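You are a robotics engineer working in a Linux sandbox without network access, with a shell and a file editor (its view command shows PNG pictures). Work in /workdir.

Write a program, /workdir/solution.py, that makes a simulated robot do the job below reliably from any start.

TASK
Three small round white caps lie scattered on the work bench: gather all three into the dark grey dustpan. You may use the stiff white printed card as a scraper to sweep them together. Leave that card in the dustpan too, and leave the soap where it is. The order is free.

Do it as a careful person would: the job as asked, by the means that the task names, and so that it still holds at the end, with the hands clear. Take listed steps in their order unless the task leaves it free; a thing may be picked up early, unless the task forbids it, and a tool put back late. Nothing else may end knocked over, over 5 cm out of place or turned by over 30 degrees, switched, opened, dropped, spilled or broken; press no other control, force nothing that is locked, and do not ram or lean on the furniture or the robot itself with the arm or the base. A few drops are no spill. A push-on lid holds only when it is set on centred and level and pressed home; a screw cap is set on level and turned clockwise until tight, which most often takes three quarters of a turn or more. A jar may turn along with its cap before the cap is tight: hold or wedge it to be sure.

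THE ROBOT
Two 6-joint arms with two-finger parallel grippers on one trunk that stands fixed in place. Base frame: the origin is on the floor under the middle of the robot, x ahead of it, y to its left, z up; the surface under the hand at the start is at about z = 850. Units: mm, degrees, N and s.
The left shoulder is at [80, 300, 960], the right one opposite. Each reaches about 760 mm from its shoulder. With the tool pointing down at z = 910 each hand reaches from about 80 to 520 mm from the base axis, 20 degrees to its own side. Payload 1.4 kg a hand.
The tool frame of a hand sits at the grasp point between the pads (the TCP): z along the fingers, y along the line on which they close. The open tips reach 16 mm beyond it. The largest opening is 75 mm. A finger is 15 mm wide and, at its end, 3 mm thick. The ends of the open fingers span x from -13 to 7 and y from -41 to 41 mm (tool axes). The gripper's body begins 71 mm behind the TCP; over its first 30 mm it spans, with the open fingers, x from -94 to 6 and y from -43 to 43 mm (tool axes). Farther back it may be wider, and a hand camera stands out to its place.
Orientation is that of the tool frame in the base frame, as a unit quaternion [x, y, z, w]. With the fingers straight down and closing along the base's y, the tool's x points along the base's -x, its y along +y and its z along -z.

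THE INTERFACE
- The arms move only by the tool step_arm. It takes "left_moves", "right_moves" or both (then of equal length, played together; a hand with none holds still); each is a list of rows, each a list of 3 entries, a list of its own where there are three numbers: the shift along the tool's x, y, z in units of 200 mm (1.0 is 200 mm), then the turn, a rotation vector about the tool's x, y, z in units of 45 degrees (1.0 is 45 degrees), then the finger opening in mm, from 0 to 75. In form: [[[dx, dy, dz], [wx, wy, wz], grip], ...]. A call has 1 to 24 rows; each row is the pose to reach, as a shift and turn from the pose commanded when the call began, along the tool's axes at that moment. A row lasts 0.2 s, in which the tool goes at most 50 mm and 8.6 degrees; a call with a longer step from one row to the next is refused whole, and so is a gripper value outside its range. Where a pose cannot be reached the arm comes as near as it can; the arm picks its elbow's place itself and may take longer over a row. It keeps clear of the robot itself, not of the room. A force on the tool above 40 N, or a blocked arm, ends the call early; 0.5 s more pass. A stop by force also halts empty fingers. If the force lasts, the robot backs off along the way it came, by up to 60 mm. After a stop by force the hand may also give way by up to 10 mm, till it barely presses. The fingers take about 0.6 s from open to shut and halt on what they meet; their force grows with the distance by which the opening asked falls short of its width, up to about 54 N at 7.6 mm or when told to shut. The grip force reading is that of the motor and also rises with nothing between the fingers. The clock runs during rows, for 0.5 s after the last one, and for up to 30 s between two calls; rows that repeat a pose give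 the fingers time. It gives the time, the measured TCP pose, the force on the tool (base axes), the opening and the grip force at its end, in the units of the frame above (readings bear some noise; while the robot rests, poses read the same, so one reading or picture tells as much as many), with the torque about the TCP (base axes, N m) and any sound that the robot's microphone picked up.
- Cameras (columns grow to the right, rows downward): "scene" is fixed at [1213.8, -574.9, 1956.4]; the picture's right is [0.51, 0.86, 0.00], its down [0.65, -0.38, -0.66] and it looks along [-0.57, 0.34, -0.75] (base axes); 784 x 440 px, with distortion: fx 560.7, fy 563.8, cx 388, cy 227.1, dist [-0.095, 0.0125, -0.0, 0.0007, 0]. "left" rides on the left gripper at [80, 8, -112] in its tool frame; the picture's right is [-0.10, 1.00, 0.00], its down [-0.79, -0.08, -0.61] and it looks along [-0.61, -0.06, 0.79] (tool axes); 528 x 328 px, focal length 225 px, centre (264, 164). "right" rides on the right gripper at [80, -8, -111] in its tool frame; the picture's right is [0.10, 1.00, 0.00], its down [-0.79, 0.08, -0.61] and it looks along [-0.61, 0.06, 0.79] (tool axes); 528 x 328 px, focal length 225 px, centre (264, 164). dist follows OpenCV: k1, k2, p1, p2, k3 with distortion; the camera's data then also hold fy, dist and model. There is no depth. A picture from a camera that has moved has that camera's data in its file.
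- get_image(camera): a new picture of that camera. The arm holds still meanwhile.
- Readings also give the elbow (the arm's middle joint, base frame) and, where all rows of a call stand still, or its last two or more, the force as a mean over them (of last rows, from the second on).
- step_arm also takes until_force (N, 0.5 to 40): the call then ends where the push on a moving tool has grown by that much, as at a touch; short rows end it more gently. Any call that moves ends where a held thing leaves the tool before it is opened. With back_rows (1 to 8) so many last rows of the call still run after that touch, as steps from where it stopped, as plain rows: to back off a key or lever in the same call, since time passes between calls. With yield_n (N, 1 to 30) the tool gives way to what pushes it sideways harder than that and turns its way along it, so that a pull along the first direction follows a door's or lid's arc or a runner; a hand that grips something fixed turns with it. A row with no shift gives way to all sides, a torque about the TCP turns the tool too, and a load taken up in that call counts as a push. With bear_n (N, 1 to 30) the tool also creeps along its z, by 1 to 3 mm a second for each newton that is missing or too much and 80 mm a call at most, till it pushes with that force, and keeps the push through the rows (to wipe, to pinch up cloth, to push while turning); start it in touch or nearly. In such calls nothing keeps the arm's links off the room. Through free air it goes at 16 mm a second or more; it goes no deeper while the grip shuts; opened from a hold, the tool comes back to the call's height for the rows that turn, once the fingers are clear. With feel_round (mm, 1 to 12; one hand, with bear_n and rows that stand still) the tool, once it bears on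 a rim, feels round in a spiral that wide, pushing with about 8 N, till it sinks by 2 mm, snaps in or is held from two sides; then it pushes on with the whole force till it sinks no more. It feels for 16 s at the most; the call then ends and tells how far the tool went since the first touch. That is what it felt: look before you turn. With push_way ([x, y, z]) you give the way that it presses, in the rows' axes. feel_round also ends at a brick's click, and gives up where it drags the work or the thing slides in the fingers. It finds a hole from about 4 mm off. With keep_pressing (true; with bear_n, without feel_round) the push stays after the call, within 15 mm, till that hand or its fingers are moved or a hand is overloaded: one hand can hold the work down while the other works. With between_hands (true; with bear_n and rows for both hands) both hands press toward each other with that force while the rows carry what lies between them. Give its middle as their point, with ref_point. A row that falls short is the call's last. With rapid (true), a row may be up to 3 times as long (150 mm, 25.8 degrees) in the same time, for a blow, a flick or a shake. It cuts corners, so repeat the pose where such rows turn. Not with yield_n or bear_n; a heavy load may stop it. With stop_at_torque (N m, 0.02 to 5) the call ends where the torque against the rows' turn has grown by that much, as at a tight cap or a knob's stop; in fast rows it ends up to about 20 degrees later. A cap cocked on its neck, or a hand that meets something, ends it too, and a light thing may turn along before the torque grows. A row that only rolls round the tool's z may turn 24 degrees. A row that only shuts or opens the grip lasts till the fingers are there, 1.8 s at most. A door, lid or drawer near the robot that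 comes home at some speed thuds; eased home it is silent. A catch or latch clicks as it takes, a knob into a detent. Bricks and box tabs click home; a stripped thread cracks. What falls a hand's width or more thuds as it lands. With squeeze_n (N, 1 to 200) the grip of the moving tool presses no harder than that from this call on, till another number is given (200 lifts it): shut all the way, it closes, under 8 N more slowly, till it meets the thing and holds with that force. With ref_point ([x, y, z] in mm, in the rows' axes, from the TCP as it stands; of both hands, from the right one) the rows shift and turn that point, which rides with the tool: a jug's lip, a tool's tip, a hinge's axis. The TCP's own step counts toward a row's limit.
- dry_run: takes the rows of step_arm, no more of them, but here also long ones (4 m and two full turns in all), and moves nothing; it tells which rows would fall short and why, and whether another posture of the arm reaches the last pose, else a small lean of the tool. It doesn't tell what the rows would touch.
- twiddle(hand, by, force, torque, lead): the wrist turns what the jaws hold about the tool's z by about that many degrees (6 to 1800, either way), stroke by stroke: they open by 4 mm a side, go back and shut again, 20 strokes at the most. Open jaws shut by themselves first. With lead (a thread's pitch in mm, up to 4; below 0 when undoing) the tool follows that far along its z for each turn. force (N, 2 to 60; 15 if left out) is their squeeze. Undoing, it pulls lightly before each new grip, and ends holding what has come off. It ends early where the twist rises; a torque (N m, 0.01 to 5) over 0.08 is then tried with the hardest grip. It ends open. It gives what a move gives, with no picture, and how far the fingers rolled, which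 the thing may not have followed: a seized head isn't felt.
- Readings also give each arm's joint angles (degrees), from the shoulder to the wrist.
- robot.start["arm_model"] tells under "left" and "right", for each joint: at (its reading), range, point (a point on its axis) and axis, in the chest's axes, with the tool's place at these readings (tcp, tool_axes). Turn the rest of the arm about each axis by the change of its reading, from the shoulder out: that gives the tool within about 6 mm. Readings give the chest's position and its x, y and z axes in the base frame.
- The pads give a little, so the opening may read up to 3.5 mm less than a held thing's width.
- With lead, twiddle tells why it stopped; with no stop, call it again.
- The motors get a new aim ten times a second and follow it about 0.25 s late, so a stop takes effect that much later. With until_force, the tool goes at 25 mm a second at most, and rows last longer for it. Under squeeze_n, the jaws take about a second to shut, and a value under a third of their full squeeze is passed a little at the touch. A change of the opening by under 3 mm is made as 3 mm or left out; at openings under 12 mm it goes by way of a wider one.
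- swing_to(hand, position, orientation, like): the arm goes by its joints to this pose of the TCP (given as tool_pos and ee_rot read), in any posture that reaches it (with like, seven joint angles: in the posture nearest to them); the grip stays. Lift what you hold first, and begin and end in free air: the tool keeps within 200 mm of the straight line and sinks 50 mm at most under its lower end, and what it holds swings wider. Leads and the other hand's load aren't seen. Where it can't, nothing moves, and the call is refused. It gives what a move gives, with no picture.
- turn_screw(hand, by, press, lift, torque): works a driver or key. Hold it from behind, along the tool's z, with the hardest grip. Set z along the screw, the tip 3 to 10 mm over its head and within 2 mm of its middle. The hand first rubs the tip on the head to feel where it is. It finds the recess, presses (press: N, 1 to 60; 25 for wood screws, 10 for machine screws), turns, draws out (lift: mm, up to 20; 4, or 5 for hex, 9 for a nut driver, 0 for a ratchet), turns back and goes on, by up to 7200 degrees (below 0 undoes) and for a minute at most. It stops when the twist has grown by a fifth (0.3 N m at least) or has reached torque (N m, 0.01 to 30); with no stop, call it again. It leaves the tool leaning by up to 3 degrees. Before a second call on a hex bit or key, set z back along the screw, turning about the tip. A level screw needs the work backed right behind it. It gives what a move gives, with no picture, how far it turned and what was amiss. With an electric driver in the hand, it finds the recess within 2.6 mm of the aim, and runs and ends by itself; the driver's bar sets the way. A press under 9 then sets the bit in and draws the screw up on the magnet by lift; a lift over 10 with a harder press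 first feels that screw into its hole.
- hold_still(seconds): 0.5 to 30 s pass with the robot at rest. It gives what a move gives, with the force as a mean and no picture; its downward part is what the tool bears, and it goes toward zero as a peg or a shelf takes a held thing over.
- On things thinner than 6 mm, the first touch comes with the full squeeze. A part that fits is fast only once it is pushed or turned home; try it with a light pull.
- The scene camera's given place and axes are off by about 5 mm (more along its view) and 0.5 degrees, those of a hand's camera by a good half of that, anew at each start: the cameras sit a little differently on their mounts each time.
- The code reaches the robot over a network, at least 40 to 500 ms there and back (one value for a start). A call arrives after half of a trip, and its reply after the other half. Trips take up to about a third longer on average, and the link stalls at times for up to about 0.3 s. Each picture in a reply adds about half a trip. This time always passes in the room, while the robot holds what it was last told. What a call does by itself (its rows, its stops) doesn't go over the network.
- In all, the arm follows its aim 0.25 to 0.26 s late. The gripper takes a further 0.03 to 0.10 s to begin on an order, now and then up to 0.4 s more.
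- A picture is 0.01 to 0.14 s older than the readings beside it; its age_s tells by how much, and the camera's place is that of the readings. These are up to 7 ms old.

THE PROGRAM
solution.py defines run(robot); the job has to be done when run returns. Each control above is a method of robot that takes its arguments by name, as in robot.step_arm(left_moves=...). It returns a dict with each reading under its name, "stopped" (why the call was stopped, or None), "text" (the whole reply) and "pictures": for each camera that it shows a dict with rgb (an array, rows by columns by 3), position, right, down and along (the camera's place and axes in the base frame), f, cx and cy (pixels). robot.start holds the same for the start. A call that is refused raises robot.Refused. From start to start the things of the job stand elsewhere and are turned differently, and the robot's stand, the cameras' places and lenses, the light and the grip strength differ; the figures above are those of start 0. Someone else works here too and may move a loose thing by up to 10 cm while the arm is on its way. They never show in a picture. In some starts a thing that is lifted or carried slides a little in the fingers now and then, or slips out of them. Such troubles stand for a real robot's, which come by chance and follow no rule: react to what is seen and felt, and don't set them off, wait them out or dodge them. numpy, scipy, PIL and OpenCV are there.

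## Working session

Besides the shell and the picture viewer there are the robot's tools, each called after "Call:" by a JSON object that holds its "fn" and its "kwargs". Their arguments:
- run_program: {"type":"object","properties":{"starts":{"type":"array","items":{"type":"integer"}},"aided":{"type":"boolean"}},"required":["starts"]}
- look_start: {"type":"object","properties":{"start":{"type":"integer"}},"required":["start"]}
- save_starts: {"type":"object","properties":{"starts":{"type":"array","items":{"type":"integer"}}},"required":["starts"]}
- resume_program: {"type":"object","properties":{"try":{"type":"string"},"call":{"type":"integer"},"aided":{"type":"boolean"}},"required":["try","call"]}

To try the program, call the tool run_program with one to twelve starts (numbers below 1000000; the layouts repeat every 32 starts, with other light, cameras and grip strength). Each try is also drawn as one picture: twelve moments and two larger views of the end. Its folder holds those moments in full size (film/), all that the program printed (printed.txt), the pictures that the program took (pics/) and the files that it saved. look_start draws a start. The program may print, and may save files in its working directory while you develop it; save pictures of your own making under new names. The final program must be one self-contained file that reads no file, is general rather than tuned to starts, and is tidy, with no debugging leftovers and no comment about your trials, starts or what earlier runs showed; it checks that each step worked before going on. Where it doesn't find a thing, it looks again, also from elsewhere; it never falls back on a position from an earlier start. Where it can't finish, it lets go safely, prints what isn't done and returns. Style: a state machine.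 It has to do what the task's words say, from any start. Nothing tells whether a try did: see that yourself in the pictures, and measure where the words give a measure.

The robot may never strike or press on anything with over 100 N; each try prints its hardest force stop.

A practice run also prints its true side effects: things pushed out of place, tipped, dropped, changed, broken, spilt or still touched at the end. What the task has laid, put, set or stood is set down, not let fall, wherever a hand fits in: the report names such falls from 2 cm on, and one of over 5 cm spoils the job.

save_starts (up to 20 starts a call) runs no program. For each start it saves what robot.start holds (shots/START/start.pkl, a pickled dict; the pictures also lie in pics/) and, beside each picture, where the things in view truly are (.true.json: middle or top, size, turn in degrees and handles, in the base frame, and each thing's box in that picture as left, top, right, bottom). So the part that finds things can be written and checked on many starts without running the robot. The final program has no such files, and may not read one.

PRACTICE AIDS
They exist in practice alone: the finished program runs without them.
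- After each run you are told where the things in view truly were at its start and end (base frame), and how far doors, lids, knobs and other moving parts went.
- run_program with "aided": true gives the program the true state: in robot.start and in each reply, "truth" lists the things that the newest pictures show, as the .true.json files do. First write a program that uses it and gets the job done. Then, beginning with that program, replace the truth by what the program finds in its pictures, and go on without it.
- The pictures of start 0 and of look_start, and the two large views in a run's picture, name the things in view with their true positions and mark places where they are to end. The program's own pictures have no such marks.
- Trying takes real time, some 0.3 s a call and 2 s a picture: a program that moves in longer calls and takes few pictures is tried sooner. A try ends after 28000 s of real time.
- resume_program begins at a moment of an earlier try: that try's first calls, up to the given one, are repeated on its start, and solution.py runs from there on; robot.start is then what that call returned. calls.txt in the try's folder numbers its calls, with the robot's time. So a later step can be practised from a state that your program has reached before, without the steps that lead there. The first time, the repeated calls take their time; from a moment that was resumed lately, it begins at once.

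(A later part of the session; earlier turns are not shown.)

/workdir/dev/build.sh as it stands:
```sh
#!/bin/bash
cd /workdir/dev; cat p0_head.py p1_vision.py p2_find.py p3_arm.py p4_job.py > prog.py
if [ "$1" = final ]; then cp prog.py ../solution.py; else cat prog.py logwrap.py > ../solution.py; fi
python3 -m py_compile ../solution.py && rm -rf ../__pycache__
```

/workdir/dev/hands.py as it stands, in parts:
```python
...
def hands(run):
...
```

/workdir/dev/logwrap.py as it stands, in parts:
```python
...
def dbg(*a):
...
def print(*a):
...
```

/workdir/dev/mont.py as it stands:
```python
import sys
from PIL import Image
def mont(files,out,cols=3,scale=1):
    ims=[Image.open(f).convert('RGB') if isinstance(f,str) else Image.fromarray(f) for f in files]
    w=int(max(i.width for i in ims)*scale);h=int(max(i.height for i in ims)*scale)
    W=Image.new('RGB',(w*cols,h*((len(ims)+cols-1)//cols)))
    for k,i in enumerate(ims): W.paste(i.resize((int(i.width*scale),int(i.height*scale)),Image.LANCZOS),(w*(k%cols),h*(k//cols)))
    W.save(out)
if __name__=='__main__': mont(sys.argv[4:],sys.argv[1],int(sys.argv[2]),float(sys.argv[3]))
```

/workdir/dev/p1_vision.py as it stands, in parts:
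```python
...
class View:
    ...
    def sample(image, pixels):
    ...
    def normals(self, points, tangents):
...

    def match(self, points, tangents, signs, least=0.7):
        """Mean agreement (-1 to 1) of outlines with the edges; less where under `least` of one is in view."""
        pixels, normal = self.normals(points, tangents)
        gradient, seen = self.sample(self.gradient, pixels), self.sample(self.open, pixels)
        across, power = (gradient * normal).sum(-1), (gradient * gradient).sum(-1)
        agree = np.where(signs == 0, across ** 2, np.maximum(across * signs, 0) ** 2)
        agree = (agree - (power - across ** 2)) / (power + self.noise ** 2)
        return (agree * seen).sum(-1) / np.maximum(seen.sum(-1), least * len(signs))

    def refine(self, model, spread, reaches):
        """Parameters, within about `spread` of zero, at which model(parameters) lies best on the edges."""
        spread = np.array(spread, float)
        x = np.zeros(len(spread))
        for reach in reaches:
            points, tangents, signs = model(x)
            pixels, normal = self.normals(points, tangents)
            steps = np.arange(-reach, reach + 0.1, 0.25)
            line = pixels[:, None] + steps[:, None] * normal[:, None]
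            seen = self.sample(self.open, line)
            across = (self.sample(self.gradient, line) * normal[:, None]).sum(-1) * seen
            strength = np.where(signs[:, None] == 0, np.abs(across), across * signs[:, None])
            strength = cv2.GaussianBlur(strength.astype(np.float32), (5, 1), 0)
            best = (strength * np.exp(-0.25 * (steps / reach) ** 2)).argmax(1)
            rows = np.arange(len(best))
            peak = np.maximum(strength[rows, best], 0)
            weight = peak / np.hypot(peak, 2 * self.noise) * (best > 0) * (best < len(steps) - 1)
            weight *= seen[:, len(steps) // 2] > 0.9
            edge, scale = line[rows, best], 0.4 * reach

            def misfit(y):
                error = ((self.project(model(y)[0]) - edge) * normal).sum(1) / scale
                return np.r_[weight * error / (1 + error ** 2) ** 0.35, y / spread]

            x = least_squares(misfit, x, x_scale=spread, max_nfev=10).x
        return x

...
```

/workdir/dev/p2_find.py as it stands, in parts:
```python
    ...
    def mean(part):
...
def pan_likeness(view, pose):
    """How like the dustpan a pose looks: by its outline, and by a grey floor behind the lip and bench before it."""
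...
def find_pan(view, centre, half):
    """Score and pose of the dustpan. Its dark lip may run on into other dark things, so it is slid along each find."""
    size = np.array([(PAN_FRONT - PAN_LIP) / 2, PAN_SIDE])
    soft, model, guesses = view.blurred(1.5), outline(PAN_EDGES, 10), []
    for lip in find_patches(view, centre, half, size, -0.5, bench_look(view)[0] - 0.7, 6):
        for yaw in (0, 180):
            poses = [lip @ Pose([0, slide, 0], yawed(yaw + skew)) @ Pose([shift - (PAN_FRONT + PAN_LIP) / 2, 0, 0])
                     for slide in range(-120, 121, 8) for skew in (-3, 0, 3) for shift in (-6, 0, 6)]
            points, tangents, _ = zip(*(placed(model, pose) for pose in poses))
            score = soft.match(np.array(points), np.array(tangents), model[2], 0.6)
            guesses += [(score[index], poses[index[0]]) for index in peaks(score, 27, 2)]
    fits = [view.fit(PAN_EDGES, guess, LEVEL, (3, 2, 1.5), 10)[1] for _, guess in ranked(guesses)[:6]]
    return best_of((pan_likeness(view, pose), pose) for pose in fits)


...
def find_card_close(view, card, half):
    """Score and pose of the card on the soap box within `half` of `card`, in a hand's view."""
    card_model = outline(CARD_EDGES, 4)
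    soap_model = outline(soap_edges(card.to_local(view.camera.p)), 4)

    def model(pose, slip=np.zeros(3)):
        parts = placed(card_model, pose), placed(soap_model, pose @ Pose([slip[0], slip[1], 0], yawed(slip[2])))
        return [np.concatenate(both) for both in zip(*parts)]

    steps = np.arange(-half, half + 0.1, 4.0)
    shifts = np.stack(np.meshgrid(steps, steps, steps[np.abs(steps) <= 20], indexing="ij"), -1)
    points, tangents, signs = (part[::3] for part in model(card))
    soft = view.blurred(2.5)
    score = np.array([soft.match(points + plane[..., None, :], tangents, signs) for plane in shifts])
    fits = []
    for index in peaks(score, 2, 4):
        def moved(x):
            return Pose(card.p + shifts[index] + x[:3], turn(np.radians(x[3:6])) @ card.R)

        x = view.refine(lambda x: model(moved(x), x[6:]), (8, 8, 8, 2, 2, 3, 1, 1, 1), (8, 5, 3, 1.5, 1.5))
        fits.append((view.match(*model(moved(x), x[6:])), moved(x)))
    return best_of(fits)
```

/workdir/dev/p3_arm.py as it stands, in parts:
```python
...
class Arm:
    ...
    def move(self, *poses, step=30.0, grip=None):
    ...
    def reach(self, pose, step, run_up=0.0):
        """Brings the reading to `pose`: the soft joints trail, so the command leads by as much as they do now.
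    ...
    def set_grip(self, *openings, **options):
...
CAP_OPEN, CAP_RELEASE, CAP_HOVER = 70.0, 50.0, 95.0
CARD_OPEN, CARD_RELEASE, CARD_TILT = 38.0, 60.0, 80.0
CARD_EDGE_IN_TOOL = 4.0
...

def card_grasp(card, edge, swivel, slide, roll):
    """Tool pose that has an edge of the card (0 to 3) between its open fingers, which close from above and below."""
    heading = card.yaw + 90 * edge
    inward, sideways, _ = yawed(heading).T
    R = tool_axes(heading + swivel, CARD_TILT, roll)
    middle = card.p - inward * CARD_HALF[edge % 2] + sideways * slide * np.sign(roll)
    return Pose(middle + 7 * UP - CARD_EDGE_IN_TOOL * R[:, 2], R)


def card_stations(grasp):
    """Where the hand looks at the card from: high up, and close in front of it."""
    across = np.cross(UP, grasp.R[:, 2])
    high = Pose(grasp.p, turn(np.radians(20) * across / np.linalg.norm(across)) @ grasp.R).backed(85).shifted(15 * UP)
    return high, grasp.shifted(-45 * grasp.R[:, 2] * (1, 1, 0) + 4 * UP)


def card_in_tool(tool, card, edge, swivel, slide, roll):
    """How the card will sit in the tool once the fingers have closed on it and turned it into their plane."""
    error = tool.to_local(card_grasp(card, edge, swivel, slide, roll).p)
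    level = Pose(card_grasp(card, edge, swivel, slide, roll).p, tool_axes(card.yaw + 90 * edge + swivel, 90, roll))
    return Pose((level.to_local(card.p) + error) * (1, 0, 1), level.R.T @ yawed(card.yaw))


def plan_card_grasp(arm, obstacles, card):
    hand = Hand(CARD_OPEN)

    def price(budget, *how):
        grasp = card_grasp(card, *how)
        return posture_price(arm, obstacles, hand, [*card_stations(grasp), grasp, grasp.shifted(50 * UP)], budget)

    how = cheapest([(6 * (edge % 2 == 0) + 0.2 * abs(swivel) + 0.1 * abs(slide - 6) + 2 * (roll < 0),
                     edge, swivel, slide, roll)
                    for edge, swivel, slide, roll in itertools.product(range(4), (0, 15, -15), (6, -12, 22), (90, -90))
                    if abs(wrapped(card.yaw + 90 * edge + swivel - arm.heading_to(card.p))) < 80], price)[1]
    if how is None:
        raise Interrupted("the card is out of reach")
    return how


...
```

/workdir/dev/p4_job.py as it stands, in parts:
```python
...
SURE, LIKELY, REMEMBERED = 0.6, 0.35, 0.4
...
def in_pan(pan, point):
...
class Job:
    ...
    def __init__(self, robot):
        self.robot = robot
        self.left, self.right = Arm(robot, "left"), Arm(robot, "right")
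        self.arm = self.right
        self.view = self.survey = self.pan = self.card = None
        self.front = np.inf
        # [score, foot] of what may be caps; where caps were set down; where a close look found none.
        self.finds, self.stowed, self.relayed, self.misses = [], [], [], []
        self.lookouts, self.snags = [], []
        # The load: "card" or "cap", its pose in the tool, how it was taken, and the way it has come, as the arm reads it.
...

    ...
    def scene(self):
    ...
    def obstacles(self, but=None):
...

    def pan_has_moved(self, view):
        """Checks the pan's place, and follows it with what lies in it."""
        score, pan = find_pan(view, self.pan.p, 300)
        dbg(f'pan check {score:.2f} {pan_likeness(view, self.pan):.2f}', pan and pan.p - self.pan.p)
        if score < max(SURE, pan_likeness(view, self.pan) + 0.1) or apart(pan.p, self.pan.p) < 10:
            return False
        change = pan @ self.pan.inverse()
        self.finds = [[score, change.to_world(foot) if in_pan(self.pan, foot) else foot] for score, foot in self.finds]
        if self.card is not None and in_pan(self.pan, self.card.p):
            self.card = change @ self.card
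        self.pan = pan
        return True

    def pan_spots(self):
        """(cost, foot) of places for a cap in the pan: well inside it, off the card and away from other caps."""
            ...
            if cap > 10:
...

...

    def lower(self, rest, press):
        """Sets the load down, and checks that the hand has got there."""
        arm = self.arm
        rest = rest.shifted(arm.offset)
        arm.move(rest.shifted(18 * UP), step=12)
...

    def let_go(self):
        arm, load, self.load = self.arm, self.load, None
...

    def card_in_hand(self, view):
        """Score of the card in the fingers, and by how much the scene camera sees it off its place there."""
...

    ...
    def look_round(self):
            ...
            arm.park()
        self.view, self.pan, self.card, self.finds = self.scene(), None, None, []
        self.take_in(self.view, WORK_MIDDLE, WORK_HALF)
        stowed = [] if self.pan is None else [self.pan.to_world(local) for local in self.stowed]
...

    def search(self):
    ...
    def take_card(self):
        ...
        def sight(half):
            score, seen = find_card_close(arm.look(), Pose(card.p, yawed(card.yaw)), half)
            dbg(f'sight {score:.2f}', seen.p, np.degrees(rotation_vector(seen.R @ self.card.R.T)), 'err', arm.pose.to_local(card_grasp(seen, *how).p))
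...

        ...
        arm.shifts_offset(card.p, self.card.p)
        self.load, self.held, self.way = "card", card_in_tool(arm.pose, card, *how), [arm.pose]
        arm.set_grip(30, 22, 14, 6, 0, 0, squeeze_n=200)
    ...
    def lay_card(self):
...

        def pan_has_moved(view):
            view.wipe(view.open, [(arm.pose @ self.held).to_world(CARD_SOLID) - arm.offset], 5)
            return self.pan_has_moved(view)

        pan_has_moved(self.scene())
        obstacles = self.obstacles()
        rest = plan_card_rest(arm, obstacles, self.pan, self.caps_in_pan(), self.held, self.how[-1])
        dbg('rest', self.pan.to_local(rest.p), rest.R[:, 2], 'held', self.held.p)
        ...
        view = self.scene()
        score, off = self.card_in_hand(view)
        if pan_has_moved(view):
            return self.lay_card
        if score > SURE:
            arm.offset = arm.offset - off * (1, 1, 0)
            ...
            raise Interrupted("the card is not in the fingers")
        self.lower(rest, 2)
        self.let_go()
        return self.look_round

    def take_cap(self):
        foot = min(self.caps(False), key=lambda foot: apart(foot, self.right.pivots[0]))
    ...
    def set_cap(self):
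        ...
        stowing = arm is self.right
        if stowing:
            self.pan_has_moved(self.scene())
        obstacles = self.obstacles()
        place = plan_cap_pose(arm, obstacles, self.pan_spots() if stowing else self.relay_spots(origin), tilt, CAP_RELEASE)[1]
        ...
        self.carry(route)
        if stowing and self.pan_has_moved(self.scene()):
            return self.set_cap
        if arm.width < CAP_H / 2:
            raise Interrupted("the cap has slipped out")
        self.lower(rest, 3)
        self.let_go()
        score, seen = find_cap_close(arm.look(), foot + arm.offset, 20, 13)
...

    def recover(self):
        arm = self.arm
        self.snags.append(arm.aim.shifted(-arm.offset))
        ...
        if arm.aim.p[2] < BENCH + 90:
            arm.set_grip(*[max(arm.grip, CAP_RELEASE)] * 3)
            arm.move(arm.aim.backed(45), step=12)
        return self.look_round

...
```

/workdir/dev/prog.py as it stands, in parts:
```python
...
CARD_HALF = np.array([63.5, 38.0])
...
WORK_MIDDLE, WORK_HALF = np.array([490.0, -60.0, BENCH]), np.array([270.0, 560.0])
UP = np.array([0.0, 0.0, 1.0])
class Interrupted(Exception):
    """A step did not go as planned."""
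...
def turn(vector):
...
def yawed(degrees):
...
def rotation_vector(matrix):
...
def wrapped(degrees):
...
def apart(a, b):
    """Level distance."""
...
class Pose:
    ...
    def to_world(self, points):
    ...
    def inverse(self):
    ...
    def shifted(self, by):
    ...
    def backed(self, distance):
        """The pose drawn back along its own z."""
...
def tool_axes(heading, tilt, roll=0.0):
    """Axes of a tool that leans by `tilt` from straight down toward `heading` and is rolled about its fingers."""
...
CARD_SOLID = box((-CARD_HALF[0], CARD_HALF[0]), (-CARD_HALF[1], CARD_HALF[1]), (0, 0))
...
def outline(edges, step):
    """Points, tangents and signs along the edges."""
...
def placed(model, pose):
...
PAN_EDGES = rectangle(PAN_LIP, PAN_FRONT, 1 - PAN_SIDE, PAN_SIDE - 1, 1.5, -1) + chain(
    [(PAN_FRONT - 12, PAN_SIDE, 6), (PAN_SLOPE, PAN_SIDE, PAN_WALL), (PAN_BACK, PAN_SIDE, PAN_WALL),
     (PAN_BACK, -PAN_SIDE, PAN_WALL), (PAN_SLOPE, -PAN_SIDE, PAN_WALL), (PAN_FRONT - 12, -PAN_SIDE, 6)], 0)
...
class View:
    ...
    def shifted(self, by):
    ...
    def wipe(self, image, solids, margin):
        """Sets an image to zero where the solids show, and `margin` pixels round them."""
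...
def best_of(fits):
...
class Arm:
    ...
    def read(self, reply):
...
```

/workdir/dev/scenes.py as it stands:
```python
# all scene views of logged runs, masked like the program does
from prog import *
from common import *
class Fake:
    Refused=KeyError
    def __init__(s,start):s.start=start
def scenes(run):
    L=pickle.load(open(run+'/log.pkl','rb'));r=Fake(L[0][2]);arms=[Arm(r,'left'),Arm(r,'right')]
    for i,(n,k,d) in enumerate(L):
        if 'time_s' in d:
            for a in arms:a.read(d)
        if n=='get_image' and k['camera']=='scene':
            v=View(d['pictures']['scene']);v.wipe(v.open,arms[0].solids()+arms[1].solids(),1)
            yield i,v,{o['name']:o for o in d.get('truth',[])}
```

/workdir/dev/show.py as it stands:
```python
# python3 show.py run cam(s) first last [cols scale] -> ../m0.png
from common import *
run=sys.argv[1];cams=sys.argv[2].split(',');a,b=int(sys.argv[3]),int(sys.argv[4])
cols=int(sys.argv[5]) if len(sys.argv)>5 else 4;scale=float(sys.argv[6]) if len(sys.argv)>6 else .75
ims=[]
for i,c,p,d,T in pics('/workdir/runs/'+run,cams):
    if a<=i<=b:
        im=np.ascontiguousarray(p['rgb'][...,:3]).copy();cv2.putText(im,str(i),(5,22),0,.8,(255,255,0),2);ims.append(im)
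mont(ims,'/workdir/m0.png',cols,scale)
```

```bash
cd /workdir/dev; python3 - <<'E'
import re
s=open('p0_head.py').read()
s2=open('p1_vision.py').read()
print('def match' in s, 'def match' in s2)
E
grep -n "^def \|^class " p0_head.py p1_vision.py p2_find.py | head -80
```

```text
False True
p0_head.py:27:class Interrupted(Exception):
p0_head.py:33:def turn(vector):
p0_head.py:37:def yawed(degrees):
p0_head.py:41:def rotation_vector(matrix):
p0_head.py:45:def nearest_rotation(matrix):
p0_head.py:50:def wrapped(degrees):
p0_head.py:54:def apart(a, b):
p0_head.py:59:def grid(centre, half, step):
p0_head.py:65:def ring(radius, count, z=0.0):
p0_head.py:70:class Pose:
p0_head.py:98:def tool_axes(heading, tilt, roll=0.0):
p0_head.py:103:def trace(poses, step, degrees=6.0):
p0_head.py:115:def frustum(low, high):
p0_head.py:120:def box(xs, ys, zs):
p0_head.py:124:def surface(solids, step=9.0):
p0_head.py:138:def finger_solids(opening):
p0_head.py:164:def outline(edges, step):
p0_head.py:177:def placed(model, pose):
p0_head.py:182:def chain(corners, sign):
p0_head.py:186:def rectangle(x0, x1, y0, y1, z, sign):
p0_head.py:190:def finger_edges(opening):
p0_head.py:202:def cap_outline(feet, eye, count, up=UP):
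p1_vision.py:5:class View:
p1_vision.py:116:def peaks(score, spacing, count):
p1_vision.py:127:def ranked(fits):
p1_vision.py:131:def best_of(fits):
p2_find.py:3:def bench_look(view):
p2_find.py:19:def cap_likeness(view, foot, count, up=UP):
p2_find.py:31:def find_caps(view, centre, half, count=8):
p2_find.py:39:def fit_cap(view, foot):
p2_find.py:48:def find_cap_close(view, foot, half, depth):
p2_find.py:58:def find_patches(view, centre, half, size, contrast, limit, count):
p2_find.py:87:def find_card(view, centre, half):
p2_find.py:93:def soap_shows(view, card):
p2_find.py:102:def pan_likeness(view, pose):
p2_find.py:113:def find_pan(view, centre, half):
p2_find.py:128:def soap_edges(eye):
p2_find.py:145:def find_card_close(view, card, half):
```

```bash
cd /workdir/dev; python3 - <<'E'
s=open('p1_vision.py').read()
old=s[s.index('    def match('):s.index('    def refine(')]
new='''    def agreement(self, points, tangents, signs):
        """How well (-1 to 1) each point of an outline lies on an edge, and whether it is in view."""
        pixels, normal = self.normals(points, tangents)
        gradient = self.sample(self.gradient, pixels)
        across, power = (gradient * normal).sum(-1), (gradient * gradient).sum(-1)
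        agree = np.where(signs == 0, across ** 2, np.maximum(across * signs, 0) ** 2)
        return (agree - (power - across ** 2)) / (power + self.noise ** 2), self.sample(self.open, pixels)

    def match(self, points, tangents, signs, least=0.7):
        """Mean agreement of outlines; less where under `least` of one is in view."""
        agree, seen = self.agreement(points, tangents, signs)
        return (agree * seen).sum(-1) / np.maximum(seen.sum(-1), least * len(signs))

'''
open('p1_vision.py','w').write(s.replace(old,new))
E
./build.sh
cat > t8.py <<'E'
from scenes import *
import re
rng=np.random.default_rng(0)
model=outline(PAN_EDGES,10)
res=[];mv=[]
for run in sorted(glob.glob('../runs/01[12]*')):
    checks={int(m) for m in re.findall(r'\[(\d+)\] pan check',open(run+'/dbg.txt').read())}
    ref=None;out=[]
    for i,v,T in scenes(run):
        if i not in checks:
            s,p=find_pan(v,WORK_MIDDLE,WORK_HALF) if ref is None else (0,ref[1])
            ref=(v,p);continue
        a,sa=ref[0].agreement(*placed(model,ref[1]));b,sb=v.agreement(*placed(model,ref[1]))
        use=(a>0.5)&(sa*sb>0.9)
        out.append(f'{use.sum()}:{(b[use]>0.3).mean():.2f}')
        res.append((b[use]>0.3).mean())
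        for d in (15,30,60):
          for ang in (0,90,45):
            q=ref[1]@Pose(yawed(ang)[:,0]*d)
            c,sc=v.agreement(*placed(model,q));u=(a>0.5)&(sa*sc>0.9)
            mv.append((d,ang,(c[u]>0.3).mean()))
    print(run[8:],' '.join(out))
mv=np.array(mv)
for d in (15,30,60):
    for ang in (0,90,45):print(d,ang,np.percentile(mv[(mv[:,0]==d)&(mv[:,1]==ang),2],[5,50,95,100])*100)
E
python3 t8.py
```

```text
011_start1003 102:1.00 92:0.85 100:1.00 85:0.96 101:1.00 92:0.99 102:0.99 84:0.99
011_start14 113:0.99 96:0.84 107:0.99 83:0.96 104:0.99 84:0.98 106:1.00 62:0.95
011_start2005 95:0.97 90:0.92 97:0.97 89:0.90 96:0.99 88:0.97 93:0.99 72:0.89
011_start3010 84:0.93 79:0.99 84:0.98 80:0.99 73:0.99 82:0.99 73:0.99 84:0.99
012_start20 84:1.00 84:0.89 84:1.00 82:0.94 84:1.00 84:0.99 83:1.00 83:0.99
012_start21 114:1.00 83:0.81 83:0.78 114:1.00 86:0.76 86:0.77 80:0.88 107:0.81 107:0.83 78:0.87 105:0.89 114:1.00 93:0.97 114:1.00 87:0.95 114:1.00 67:0.93
012_start22 98:1.00 64:0.77 99:1.00 66:0.98 99:1.00 73:0.99 98:1.00 69:1.00
012_start23 92:1.00 84:1.00 92:0.96 87:1.00 81:0.93 84:0.99 82:0.91 85:0.99
012_start25 73:1.00 92:1.00 30:0.97 92:0.99 25:1.00 92:1.00 30:1.00 83:0.99
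012_start26 102:1.00 97:0.99 101:0.99 95:0.98 100:0.99 93:1.00 100:0.99 98:0.98
012_start27 90:1.00 87:1.00 89:1.00 86:1.00 89:1.00 84:1.00 90:0.98 90:0.97
012_start28 89:1.00 95:1.00 45:1.00 93:0.99 38:1.00 95:1.00 42:1.00 87:0.98
012_start29 109:1.00 85:0.94 109:1.00 60:1.00 109:1.00 78:0.97 109:1.00 53:0.96 53:0.96 69:1.00
012_start30 112:1.00 89:0.73 111:0.98 78:0.86 110:1.00 88:0.92 109:0.99 55:0.73
012_start31 94:1.00 90:0.97 95:1.00 85:0.98 94:1.00 90:0.97 93:1.00 88:0.99
15 0 [28.2 39.1 60.5 80.8]
15 90 [53.3 72.  85.3 87.8]
15 45 [13.7 27.4 41.8 60.9]
30 0 [20.9 31.2 47.5 76. ]
30 90 [41.6 57.9 68.7 83.6]
30 45 [10.4 18.1 38.4 61.1]
60 0 [ 8.9 15.8 29.3 34.5]
60 90 [34.4 50.  61.4 69.2]
60 45 [ 3.7  9.9 30.  66.7]
```

```bash
cd /workdir/dev; python3 ev.py ../runs/012_start21; python3 - <<'E'
from common import *
from prog import *
L=pickle.load(open('../runs/012_start21/log.pkl','rb'))
for i in list(range(61,66))+list(range(95,107)):
    n,k,d=L[i]
    if 'time_s' in d: print(i,n,d['time_s'],d['right_tool_pos'],d['right_gripper_width'],d['right_ft_force'],d['right_joint angles'],d.get('stopped'))
    else: print(i,n,k,[(o['name'][:5],o['centre']) for o in d.get('truth',[]) if 'cap' in o['name']])
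E
python3 show.py 012_start21 right 97 102 3 1.0; ls ../runs/012_start21/film
```

```text
012_start21 shelf[28-31][0,-1,27] tilt15  shelf[32-35][-45,-310,12] tilt53  shelf[37-44][46,309,-39]  shelf[52-55][1,0,26] tilt14  shelf[56-59][-42,-323,0] tilt38  lime[61-68][-19,-6,0]  shelf[61-68][44,323,-26]  shelf[78-81][-3,1,23] tilt12  shelf[82-85][-70,-313,7] tilt39  shelf[87-94][73,313,-30]  musk[102-107][-33,4,0]  shelf[117-120][-2,2,23] tilt12  shelf[121-124][-68,-338,29] tilt46  shelf[124-131][7,5,-112]  lime[140-143][-8,-305,36]  lime[143-148][1,-1,-32]  musk[158-166][0,-129,0]  musk[178-181][5,-352,56] tilt5  musk[181-186][-3,0,-53]  gummy[199-207][-159,-144,0]  gummy[221-224][107,-310,37]  gummy[224-229][1,0,-33]
61 get_image {'camera': 'scene'} [('lime ', [358.0, 70.0, 860.0]), ('gummy', [510.0, 220.0, 860.0]), ('musk ', [380.0, 190.0, 860.0])]
62 step_arm 128.8 [456.3, 80.0, 953.3] 0.0 [1.1, -0.1, 2.0] [59.7, 39.5, 0.0, 105.5, -41.7, 136.8, -79.1] None
63 step_arm 130.6 [453.7, 81.4, 933.5] 0.0 [-0.5, -0.2, 2.7] [60.1, 42.7, 0.0, 106.2, -46.6, 137.2, -79.0] None
64 step_arm 133.1 [452.7, 80.3, 927.1] 59.9 [0.2, -0.2, 1.6] [60.2, 43.2, 0.0, 106.5, -46.2, 137.2, -79.0] None
65 step_arm 135.2 [424.0, 74.5, 918.1] 59.9 [3.2, 3.2, -3.2] [63.1, 41.3, 0.0, 111.5, -46.6, 140.2, -77.9] None
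95 swing_to 203.4 [378.1, 94.1, 1002.3] 59.6 [-1.6, -7.8, -2.2] [68.3, 41.8, 0.0, 62.8, 48.0, 145.2, -31.5] None
96 step_arm 205.2 [378.7, 96.4, 1000.7] 74.5 [-0.4, -0.4, 1.7] [68.3, 42.0, 0.0, 62.9, 47.1, 145.2, -31.5] None
97 get_image {'camera': 'right'} [('lime ', [339.0, 64.0, 860.0]), ('gummy', [510.0, 220.0, 860.0]), ('musk ', [380.0, 190.0, 860.0])]
98 step_arm 207.9 [412.1, 111.0, 931.0] 37.4 [-0.8, 0.7, 1.8] [67.6, 51.6, 0.0, 81.6, -11.2, 160.7, -58.3] None
99 get_image {'camera': 'right'} [('lime ', [339.0, 64.0, 860.0]), ('gummy', [510.0, 220.0, 860.0]), ('musk ', [380.0, 190.0, 860.0])]
100 step_arm 210.4 [434.0, 93.8, 919.0] 37.4 [0.3, 2.9, 0.0] [64.6, 51.5, 0.0, 87.7, -24.1, 157.2, -66.0] None
101 step_arm 212.3 [453.2, 91.3, 921.5] 37.4 [-2.5, -4.6, 1.2] [62.5, 52.4, 0.0, 85.8, -24.8, 155.3, -68.1] None
102 get_image {'camera': 'right'} [('lime ', [339.0, 64.0, 860.0]), ('gummy', [510.0, 220.0, 860.0]), ('musk ', [383.0, 189.0, 860.0])]
103 step_arm 214.8 [454.1, 92.3, 923.6] 49.5 [-1.4, -3.0, 1.3] [62.5, 52.4, 0.0, 85.3, -24.7, 155.4, -67.8] None
104 step_arm 216.6 [415.2, 97.1, 923.5] 49.3 [3.0, 5.1, -0.6] [66.7, 49.6, 0.0, 88.7, -20.1, 158.9, -62.3] None
105 step_arm 218.5 [412.8, 94.3, 989.7] 49.5 [-0.1, -1.5, -2.4] [66.8, 41.7, 0.0, 85.5, -6.8, 158.8, -62.4] None
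106 swing_to 221.0 [166.2, -484.5, 999.8] 49.5 [2.4, -3.3, 2.0] [-59.9, -3.6, 0.0, 103.5, 79.7, 90.3, -0.1] None
00_0s.png
01_33s.png
02_62s.png
03_107s.png
04_129s.png
05_171s.png
06_221s.png
07_283s.png
08_337s.png
09_377s.png
10_436s.png
11_457s.png
```

View /workdir/m0.png

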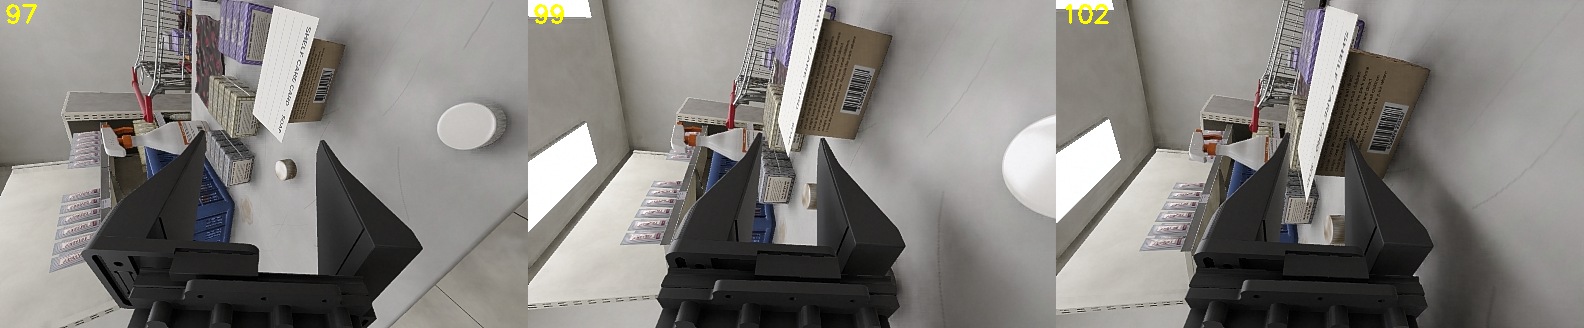

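```bash
cd /workdir/dev; python3 - <<'E'
def sub(f,old,new):
    s=open(f).read();assert s.count(old)==1,(f,old,s.count(old));open(f,'w').write(s.replace(old,new))
def between(f,a,b,new):
    s=open(f).read();i=s.index(a);j=s.index(b,i);open(f,'w').write(s[:i]+new+s[j:])
between('p3_arm.py','def card_grasp(','def card_stations(','''def card_grasp(card, edge, swivel, slide, roll):
    """Tool pose that has an edge of the card (0 to 3) between its open fingers, which close from above and below."""
    inward, sideways, _ = yawed(90 * edge).T
    R = tool_axes(90 * edge + swivel, CARD_TILT, roll)
    middle = sideways * slide * np.sign(roll) - inward * CARD_HALF[edge % 2]
    return card @ Pose(middle + 7 * UP - CARD_EDGE_IN_TOOL * R[:, 2], R)


''')
between('p3_arm.py','def card_in_tool(','def plan_card_grasp(','''def pinched(card):
    """How a card with this pose in the tool will sit once the fingers have turned it into their plane."""
    normal = card.R[:, 2]
    R = turn(np.cross(normal, [0, np.sign(normal[1]), 0]))
    return Pose(R @ card.p * (1, 0, 1), R @ card.R)


''')
sub('p4_job.py','card_in_tool(arm.pose, card, *how)','pinched(arm.pose.inverse() @ card)')
sub('p4_job.py','Pose(card.p, yawed(card.yaw)), half)','card, half)')
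sub('p2_find.py','(8, 8, 8, 2, 2, 3, 1, 1, 1)','(8, 8, 8, 3, 3, 3, 1, 1, 1)')
sub('p2_find.py','''    return best_of((pan_likeness(view, pose), pose) for pose in fits)
''','''    return best_of((pan_likeness(view, pose), pose) for pose in fits if pose.p[0] > WORK_MIDDLE[0] - WORK_HALF[0])


def pan_has_left(pan, before, now):
    """Whether the pan's outline is gone from where it showed in an earlier view of the same camera."""
    model = placed(outline(PAN_EDGES, 10), pan)
    (agreed, was_seen), (agrees, is_seen) = before.agreement(*model), now.agreement(*model)
    usable = (agreed > 0.5) & (was_seen * is_seen > 0.9)
    return usable.sum() >= 20 and np.mean(agrees[usable] > 0.3) < 0.72
''')
between('p4_job.py','    def pan_has_moved(self, view):','    def pan_spots(','''    def pan_has_moved(self, view):
        return self.pan_view is not None and pan_has_left(self.pan, self.pan_view, self.without_load(view))

    def without_load(self, view):
        if self.load == "card":
            view = view.shifted(0)
            view.open = view.open.copy()
            view.wipe(view.open, [(self.arm.pose @ self.held).to_world(CARD_SOLID) - self.arm.offset], 6)
        return view

''')
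sub('p4_job.py','self.view = self.survey = self.pan = self.card = None','self.view = self.pan_view = self.survey = self.pan = self.card = None')
sub('p4_job.py','''        self.view, self.pan, self.card, self.finds = self.scene(), None, None, []
''','''        self.view = self.pan_view = self.scene()
        self.pan, self.card, self.finds = None, None, []
''')
between('p4_job.py','''
        def pan_has_moved(view):''','        obstacles = self.obstacles()\n        rest = plan_card_rest','''        if self.pan_has_moved(self.scene()):
            return self.follow_pan
''')
sub('p4_job.py','''        score, off = self.card_in_hand(view)
        if pan_has_moved(view):
            return self.lay_card
''','''        if self.pan_has_moved(view):
            return self.follow_pan
        score, off = self.card_in_hand(view)
''')
sub('p4_job.py','''        if stowing:
            self.pan_has_moved(self.scene())
''','''        if stowing and self.pan_has_moved(self.scene()):
            return self.follow_pan
''')
sub('p4_job.py','''        if stowing and self.pan_has_moved(self.scene()):
            return self.set_cap
''','''        if stowing and self.pan_has_moved(self.scene()):
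            return self.follow_pan
''')
sub('p4_job.py','''    def recover(self):
''','''    def follow_pan(self):
        """Takes the load out of the way and finds the pan anew, with what lies in it."""
        self.go_back(35)
        view = self.without_load(self.scene())
        score, pan = find_pan(view, self.pan.p, 260)
        dbg(f'follow {score:.2f}', pan and pan.p - self.pan.p, pan and pan.yaw - self.pan.yaw)
        if score < SURE or apart(pan.p, self.pan.p) > 140 or abs(wrapped(pan.yaw - self.pan.yaw)) > 60:
            raise Interrupted("the dustpan is not where it was")
        change = pan @ self.pan.inverse()
        self.finds = [[score, change.to_world(foot) if in_pan(self.pan, foot) else foot] for score, foot in self.finds]
        if self.card is not None and in_pan(self.pan, self.card.p):
            self.card = change @ self.card
        self.pan, self.pan_view = pan, view if apart(pan.p, self.pan.p) > 8 else None
        return self.lay_card if self.load == "card" else self.set_cap

    def recover(self):
''')
between('p4_job.py','''        arm = self.arm
        here = int''','        self.let_go()\n        return self.look_round\n\n    def finish','''        self.go_back(15)
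        self.arm.reach(self.way[0], step=6)
''')
sub('p4_job.py','''    def lower(self, rest, press):
''','''    def go_back(self, height):
        """Takes the load back the way that it came, to `height` above where it was taken."""
        here = int(np.argmin([np.linalg.norm(pose.p - self.arm.pose.p) for pose in self.way]))
        above = self.way[0].shifted(height * UP)
        self.arm.move(*[pose for pose in self.way[here:0:-1] if apart(pose.p, above.p) > 5 or pose.p[2] > above.p[2]],
                      above, step=25)
        self.way = [self.way[0], above]

    def lower(self, rest, press):
''')
between('p4_job.py','    def let_go(self):','    def card_in_hand','''    def let_go(self, opening):
        arm, load, self.load = self.arm, self.load, None
        arm.set_grip(*np.arange(opening, arm.width + 4, -7)[::-1])
        if load == "card":
            arm.move(arm.aim.shifted(-30 * arm.aim.R[:, 2] * (1, 1, 0) + 4 * UP), step=6)
        else:
            arm.move(arm.aim.backed(20).shifted(16 * UP), arm.aim.backed(70).shifted(16 * UP), step=15)

''')
sub('p4_job.py','''        self.lower(rest, 2)
        self.let_go()''','''        self.lower(rest, 2)
        self.let_go(CARD_RELEASE)''')
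sub('p4_job.py','''        self.lower(rest, 3)
        self.let_go()''','''        self.lower(rest, 3)
        self.let_go(CAP_RELEASE)''')
sub('p4_job.py','''step=6)
        self.let_go()''','''step=6)
        self.let_go(CARD_OPEN if self.load == "card" else CAP_RELEASE)''')
sub('p4_job.py','''            arm.set_grip(*[max(arm.grip, CAP_RELEASE)] * 3)
''','''            arm.set_grip(*[arm.grip or CAP_RELEASE] * 3)
''')
E
./build.sh
cat > t9.py <<'E'
from hands import *
import re
for run in sorted(glob.glob('../runs/012*')):
    txt=open(run+'/dbg.txt').read()
    m=re.search(r'card [\d.]+ \[(.*?)\] ([-\d.e]+)',txt);c0=Pose(np.array(m.group(1).split(),float),yawed(float(m.group(2))))
    last=int(re.search(r'\[(\d+)\] (left behind|take_card)',txt).group(1));card=c0;out=[]
    for n,(i,a,look,T) in enumerate(hands(run)):
        if i>last:break
        s,c=find_card_close(look(),card,[48,16,8,8,8,8,8,8,8,8][n]);card=c
        out.append(f'{s:.2f} {np.degrees(rotation_vector(c.R@c0.R.T))}')
    print(run[8:],' | '.join(out))
E
python3 t9.py
```

```text
012_start20 0.85 [ 1.3 -0.6 -0.7] | 0.89 [ 1.9 -0.4  1.2] | 0.87 [ 1.  -0.4 -1.3] | 0.39 [ 1.5  4.4 -0.5]
012_start21 0.86 [ 7.7  0.3 -1.7] | 0.90 [ 8.2 -0.8  1. ] | 0.86 [ 8.  -0.8  0.6]
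012_start22 0.90 [1.6 0.2 0.5] | 0.89 [ 1.5 -0.4  0.9] | 0.85 [ 1.3 -0.3  0.1] | 0.57 [ 1.4 -0.  -0.1]
012_start23 0.92 [-4.6  0.8  0.8] | 0.91 [-4.7  1.   0.6] | 0.91 [-5.   1.2 -0.9] | 0.90 [-5.   1.1 -1.6] | 0.49 [-5.1  0.4 -2.1]
012_start25 0.90 [0.1 2.4 0.3] | 0.89 [-0.2  2.   0.6] | 0.86 [-0.2  2.2  0.6] | 0.48 [-0.9  3.  -0.7]
012_start26 0.88 [-0.4  0.7 -0.5] | 0.88 [-0.5  0.9 -0.8] | 0.88 [-0.4  1.3 -0.4] | 0.50 [0.9 0.2 3.2]
012_start27 0.88 [ 0.  -0.6 -0.6] | 0.88 [-0.  -0.5 -1.3] | 0.88 [-0.1 -0.3 -1.2] | 0.38 [0.7 2.9 0.3]
012_start28 0.91 [-3.5  1.2 -0.1] | 0.90 [-3.4  2.  -0.8] | 0.87 [-3.3  1.9 -1.3] | 0.52 [-3.6  1.  -2.2]
012_start29 0.87 [ 2.2 -1.9 -0.3] | 0.88 [ 2.4 -1.5 -0.1] | 0.88 [ 2.3 -1.5 -0. ] | 0.42 [ 3.5 -5.1  1.6]
012_start30 0.86 [ 2.2 -2.2 -0.3] | 0.87 [ 2.1 -2.1 -0.3] | 0.83 [ 2.  -2.  -0.7] | 0.41 [ 4.2 -3.4  2.8]
012_start31 0.83 [ 0.4 -1.2  0.3] | 0.85 [ 0.5 -1.   0.6] | 0.85 [ 0.4 -0.8  0.8] | 0.37 [-0.3 -4.4 -1.2]
```

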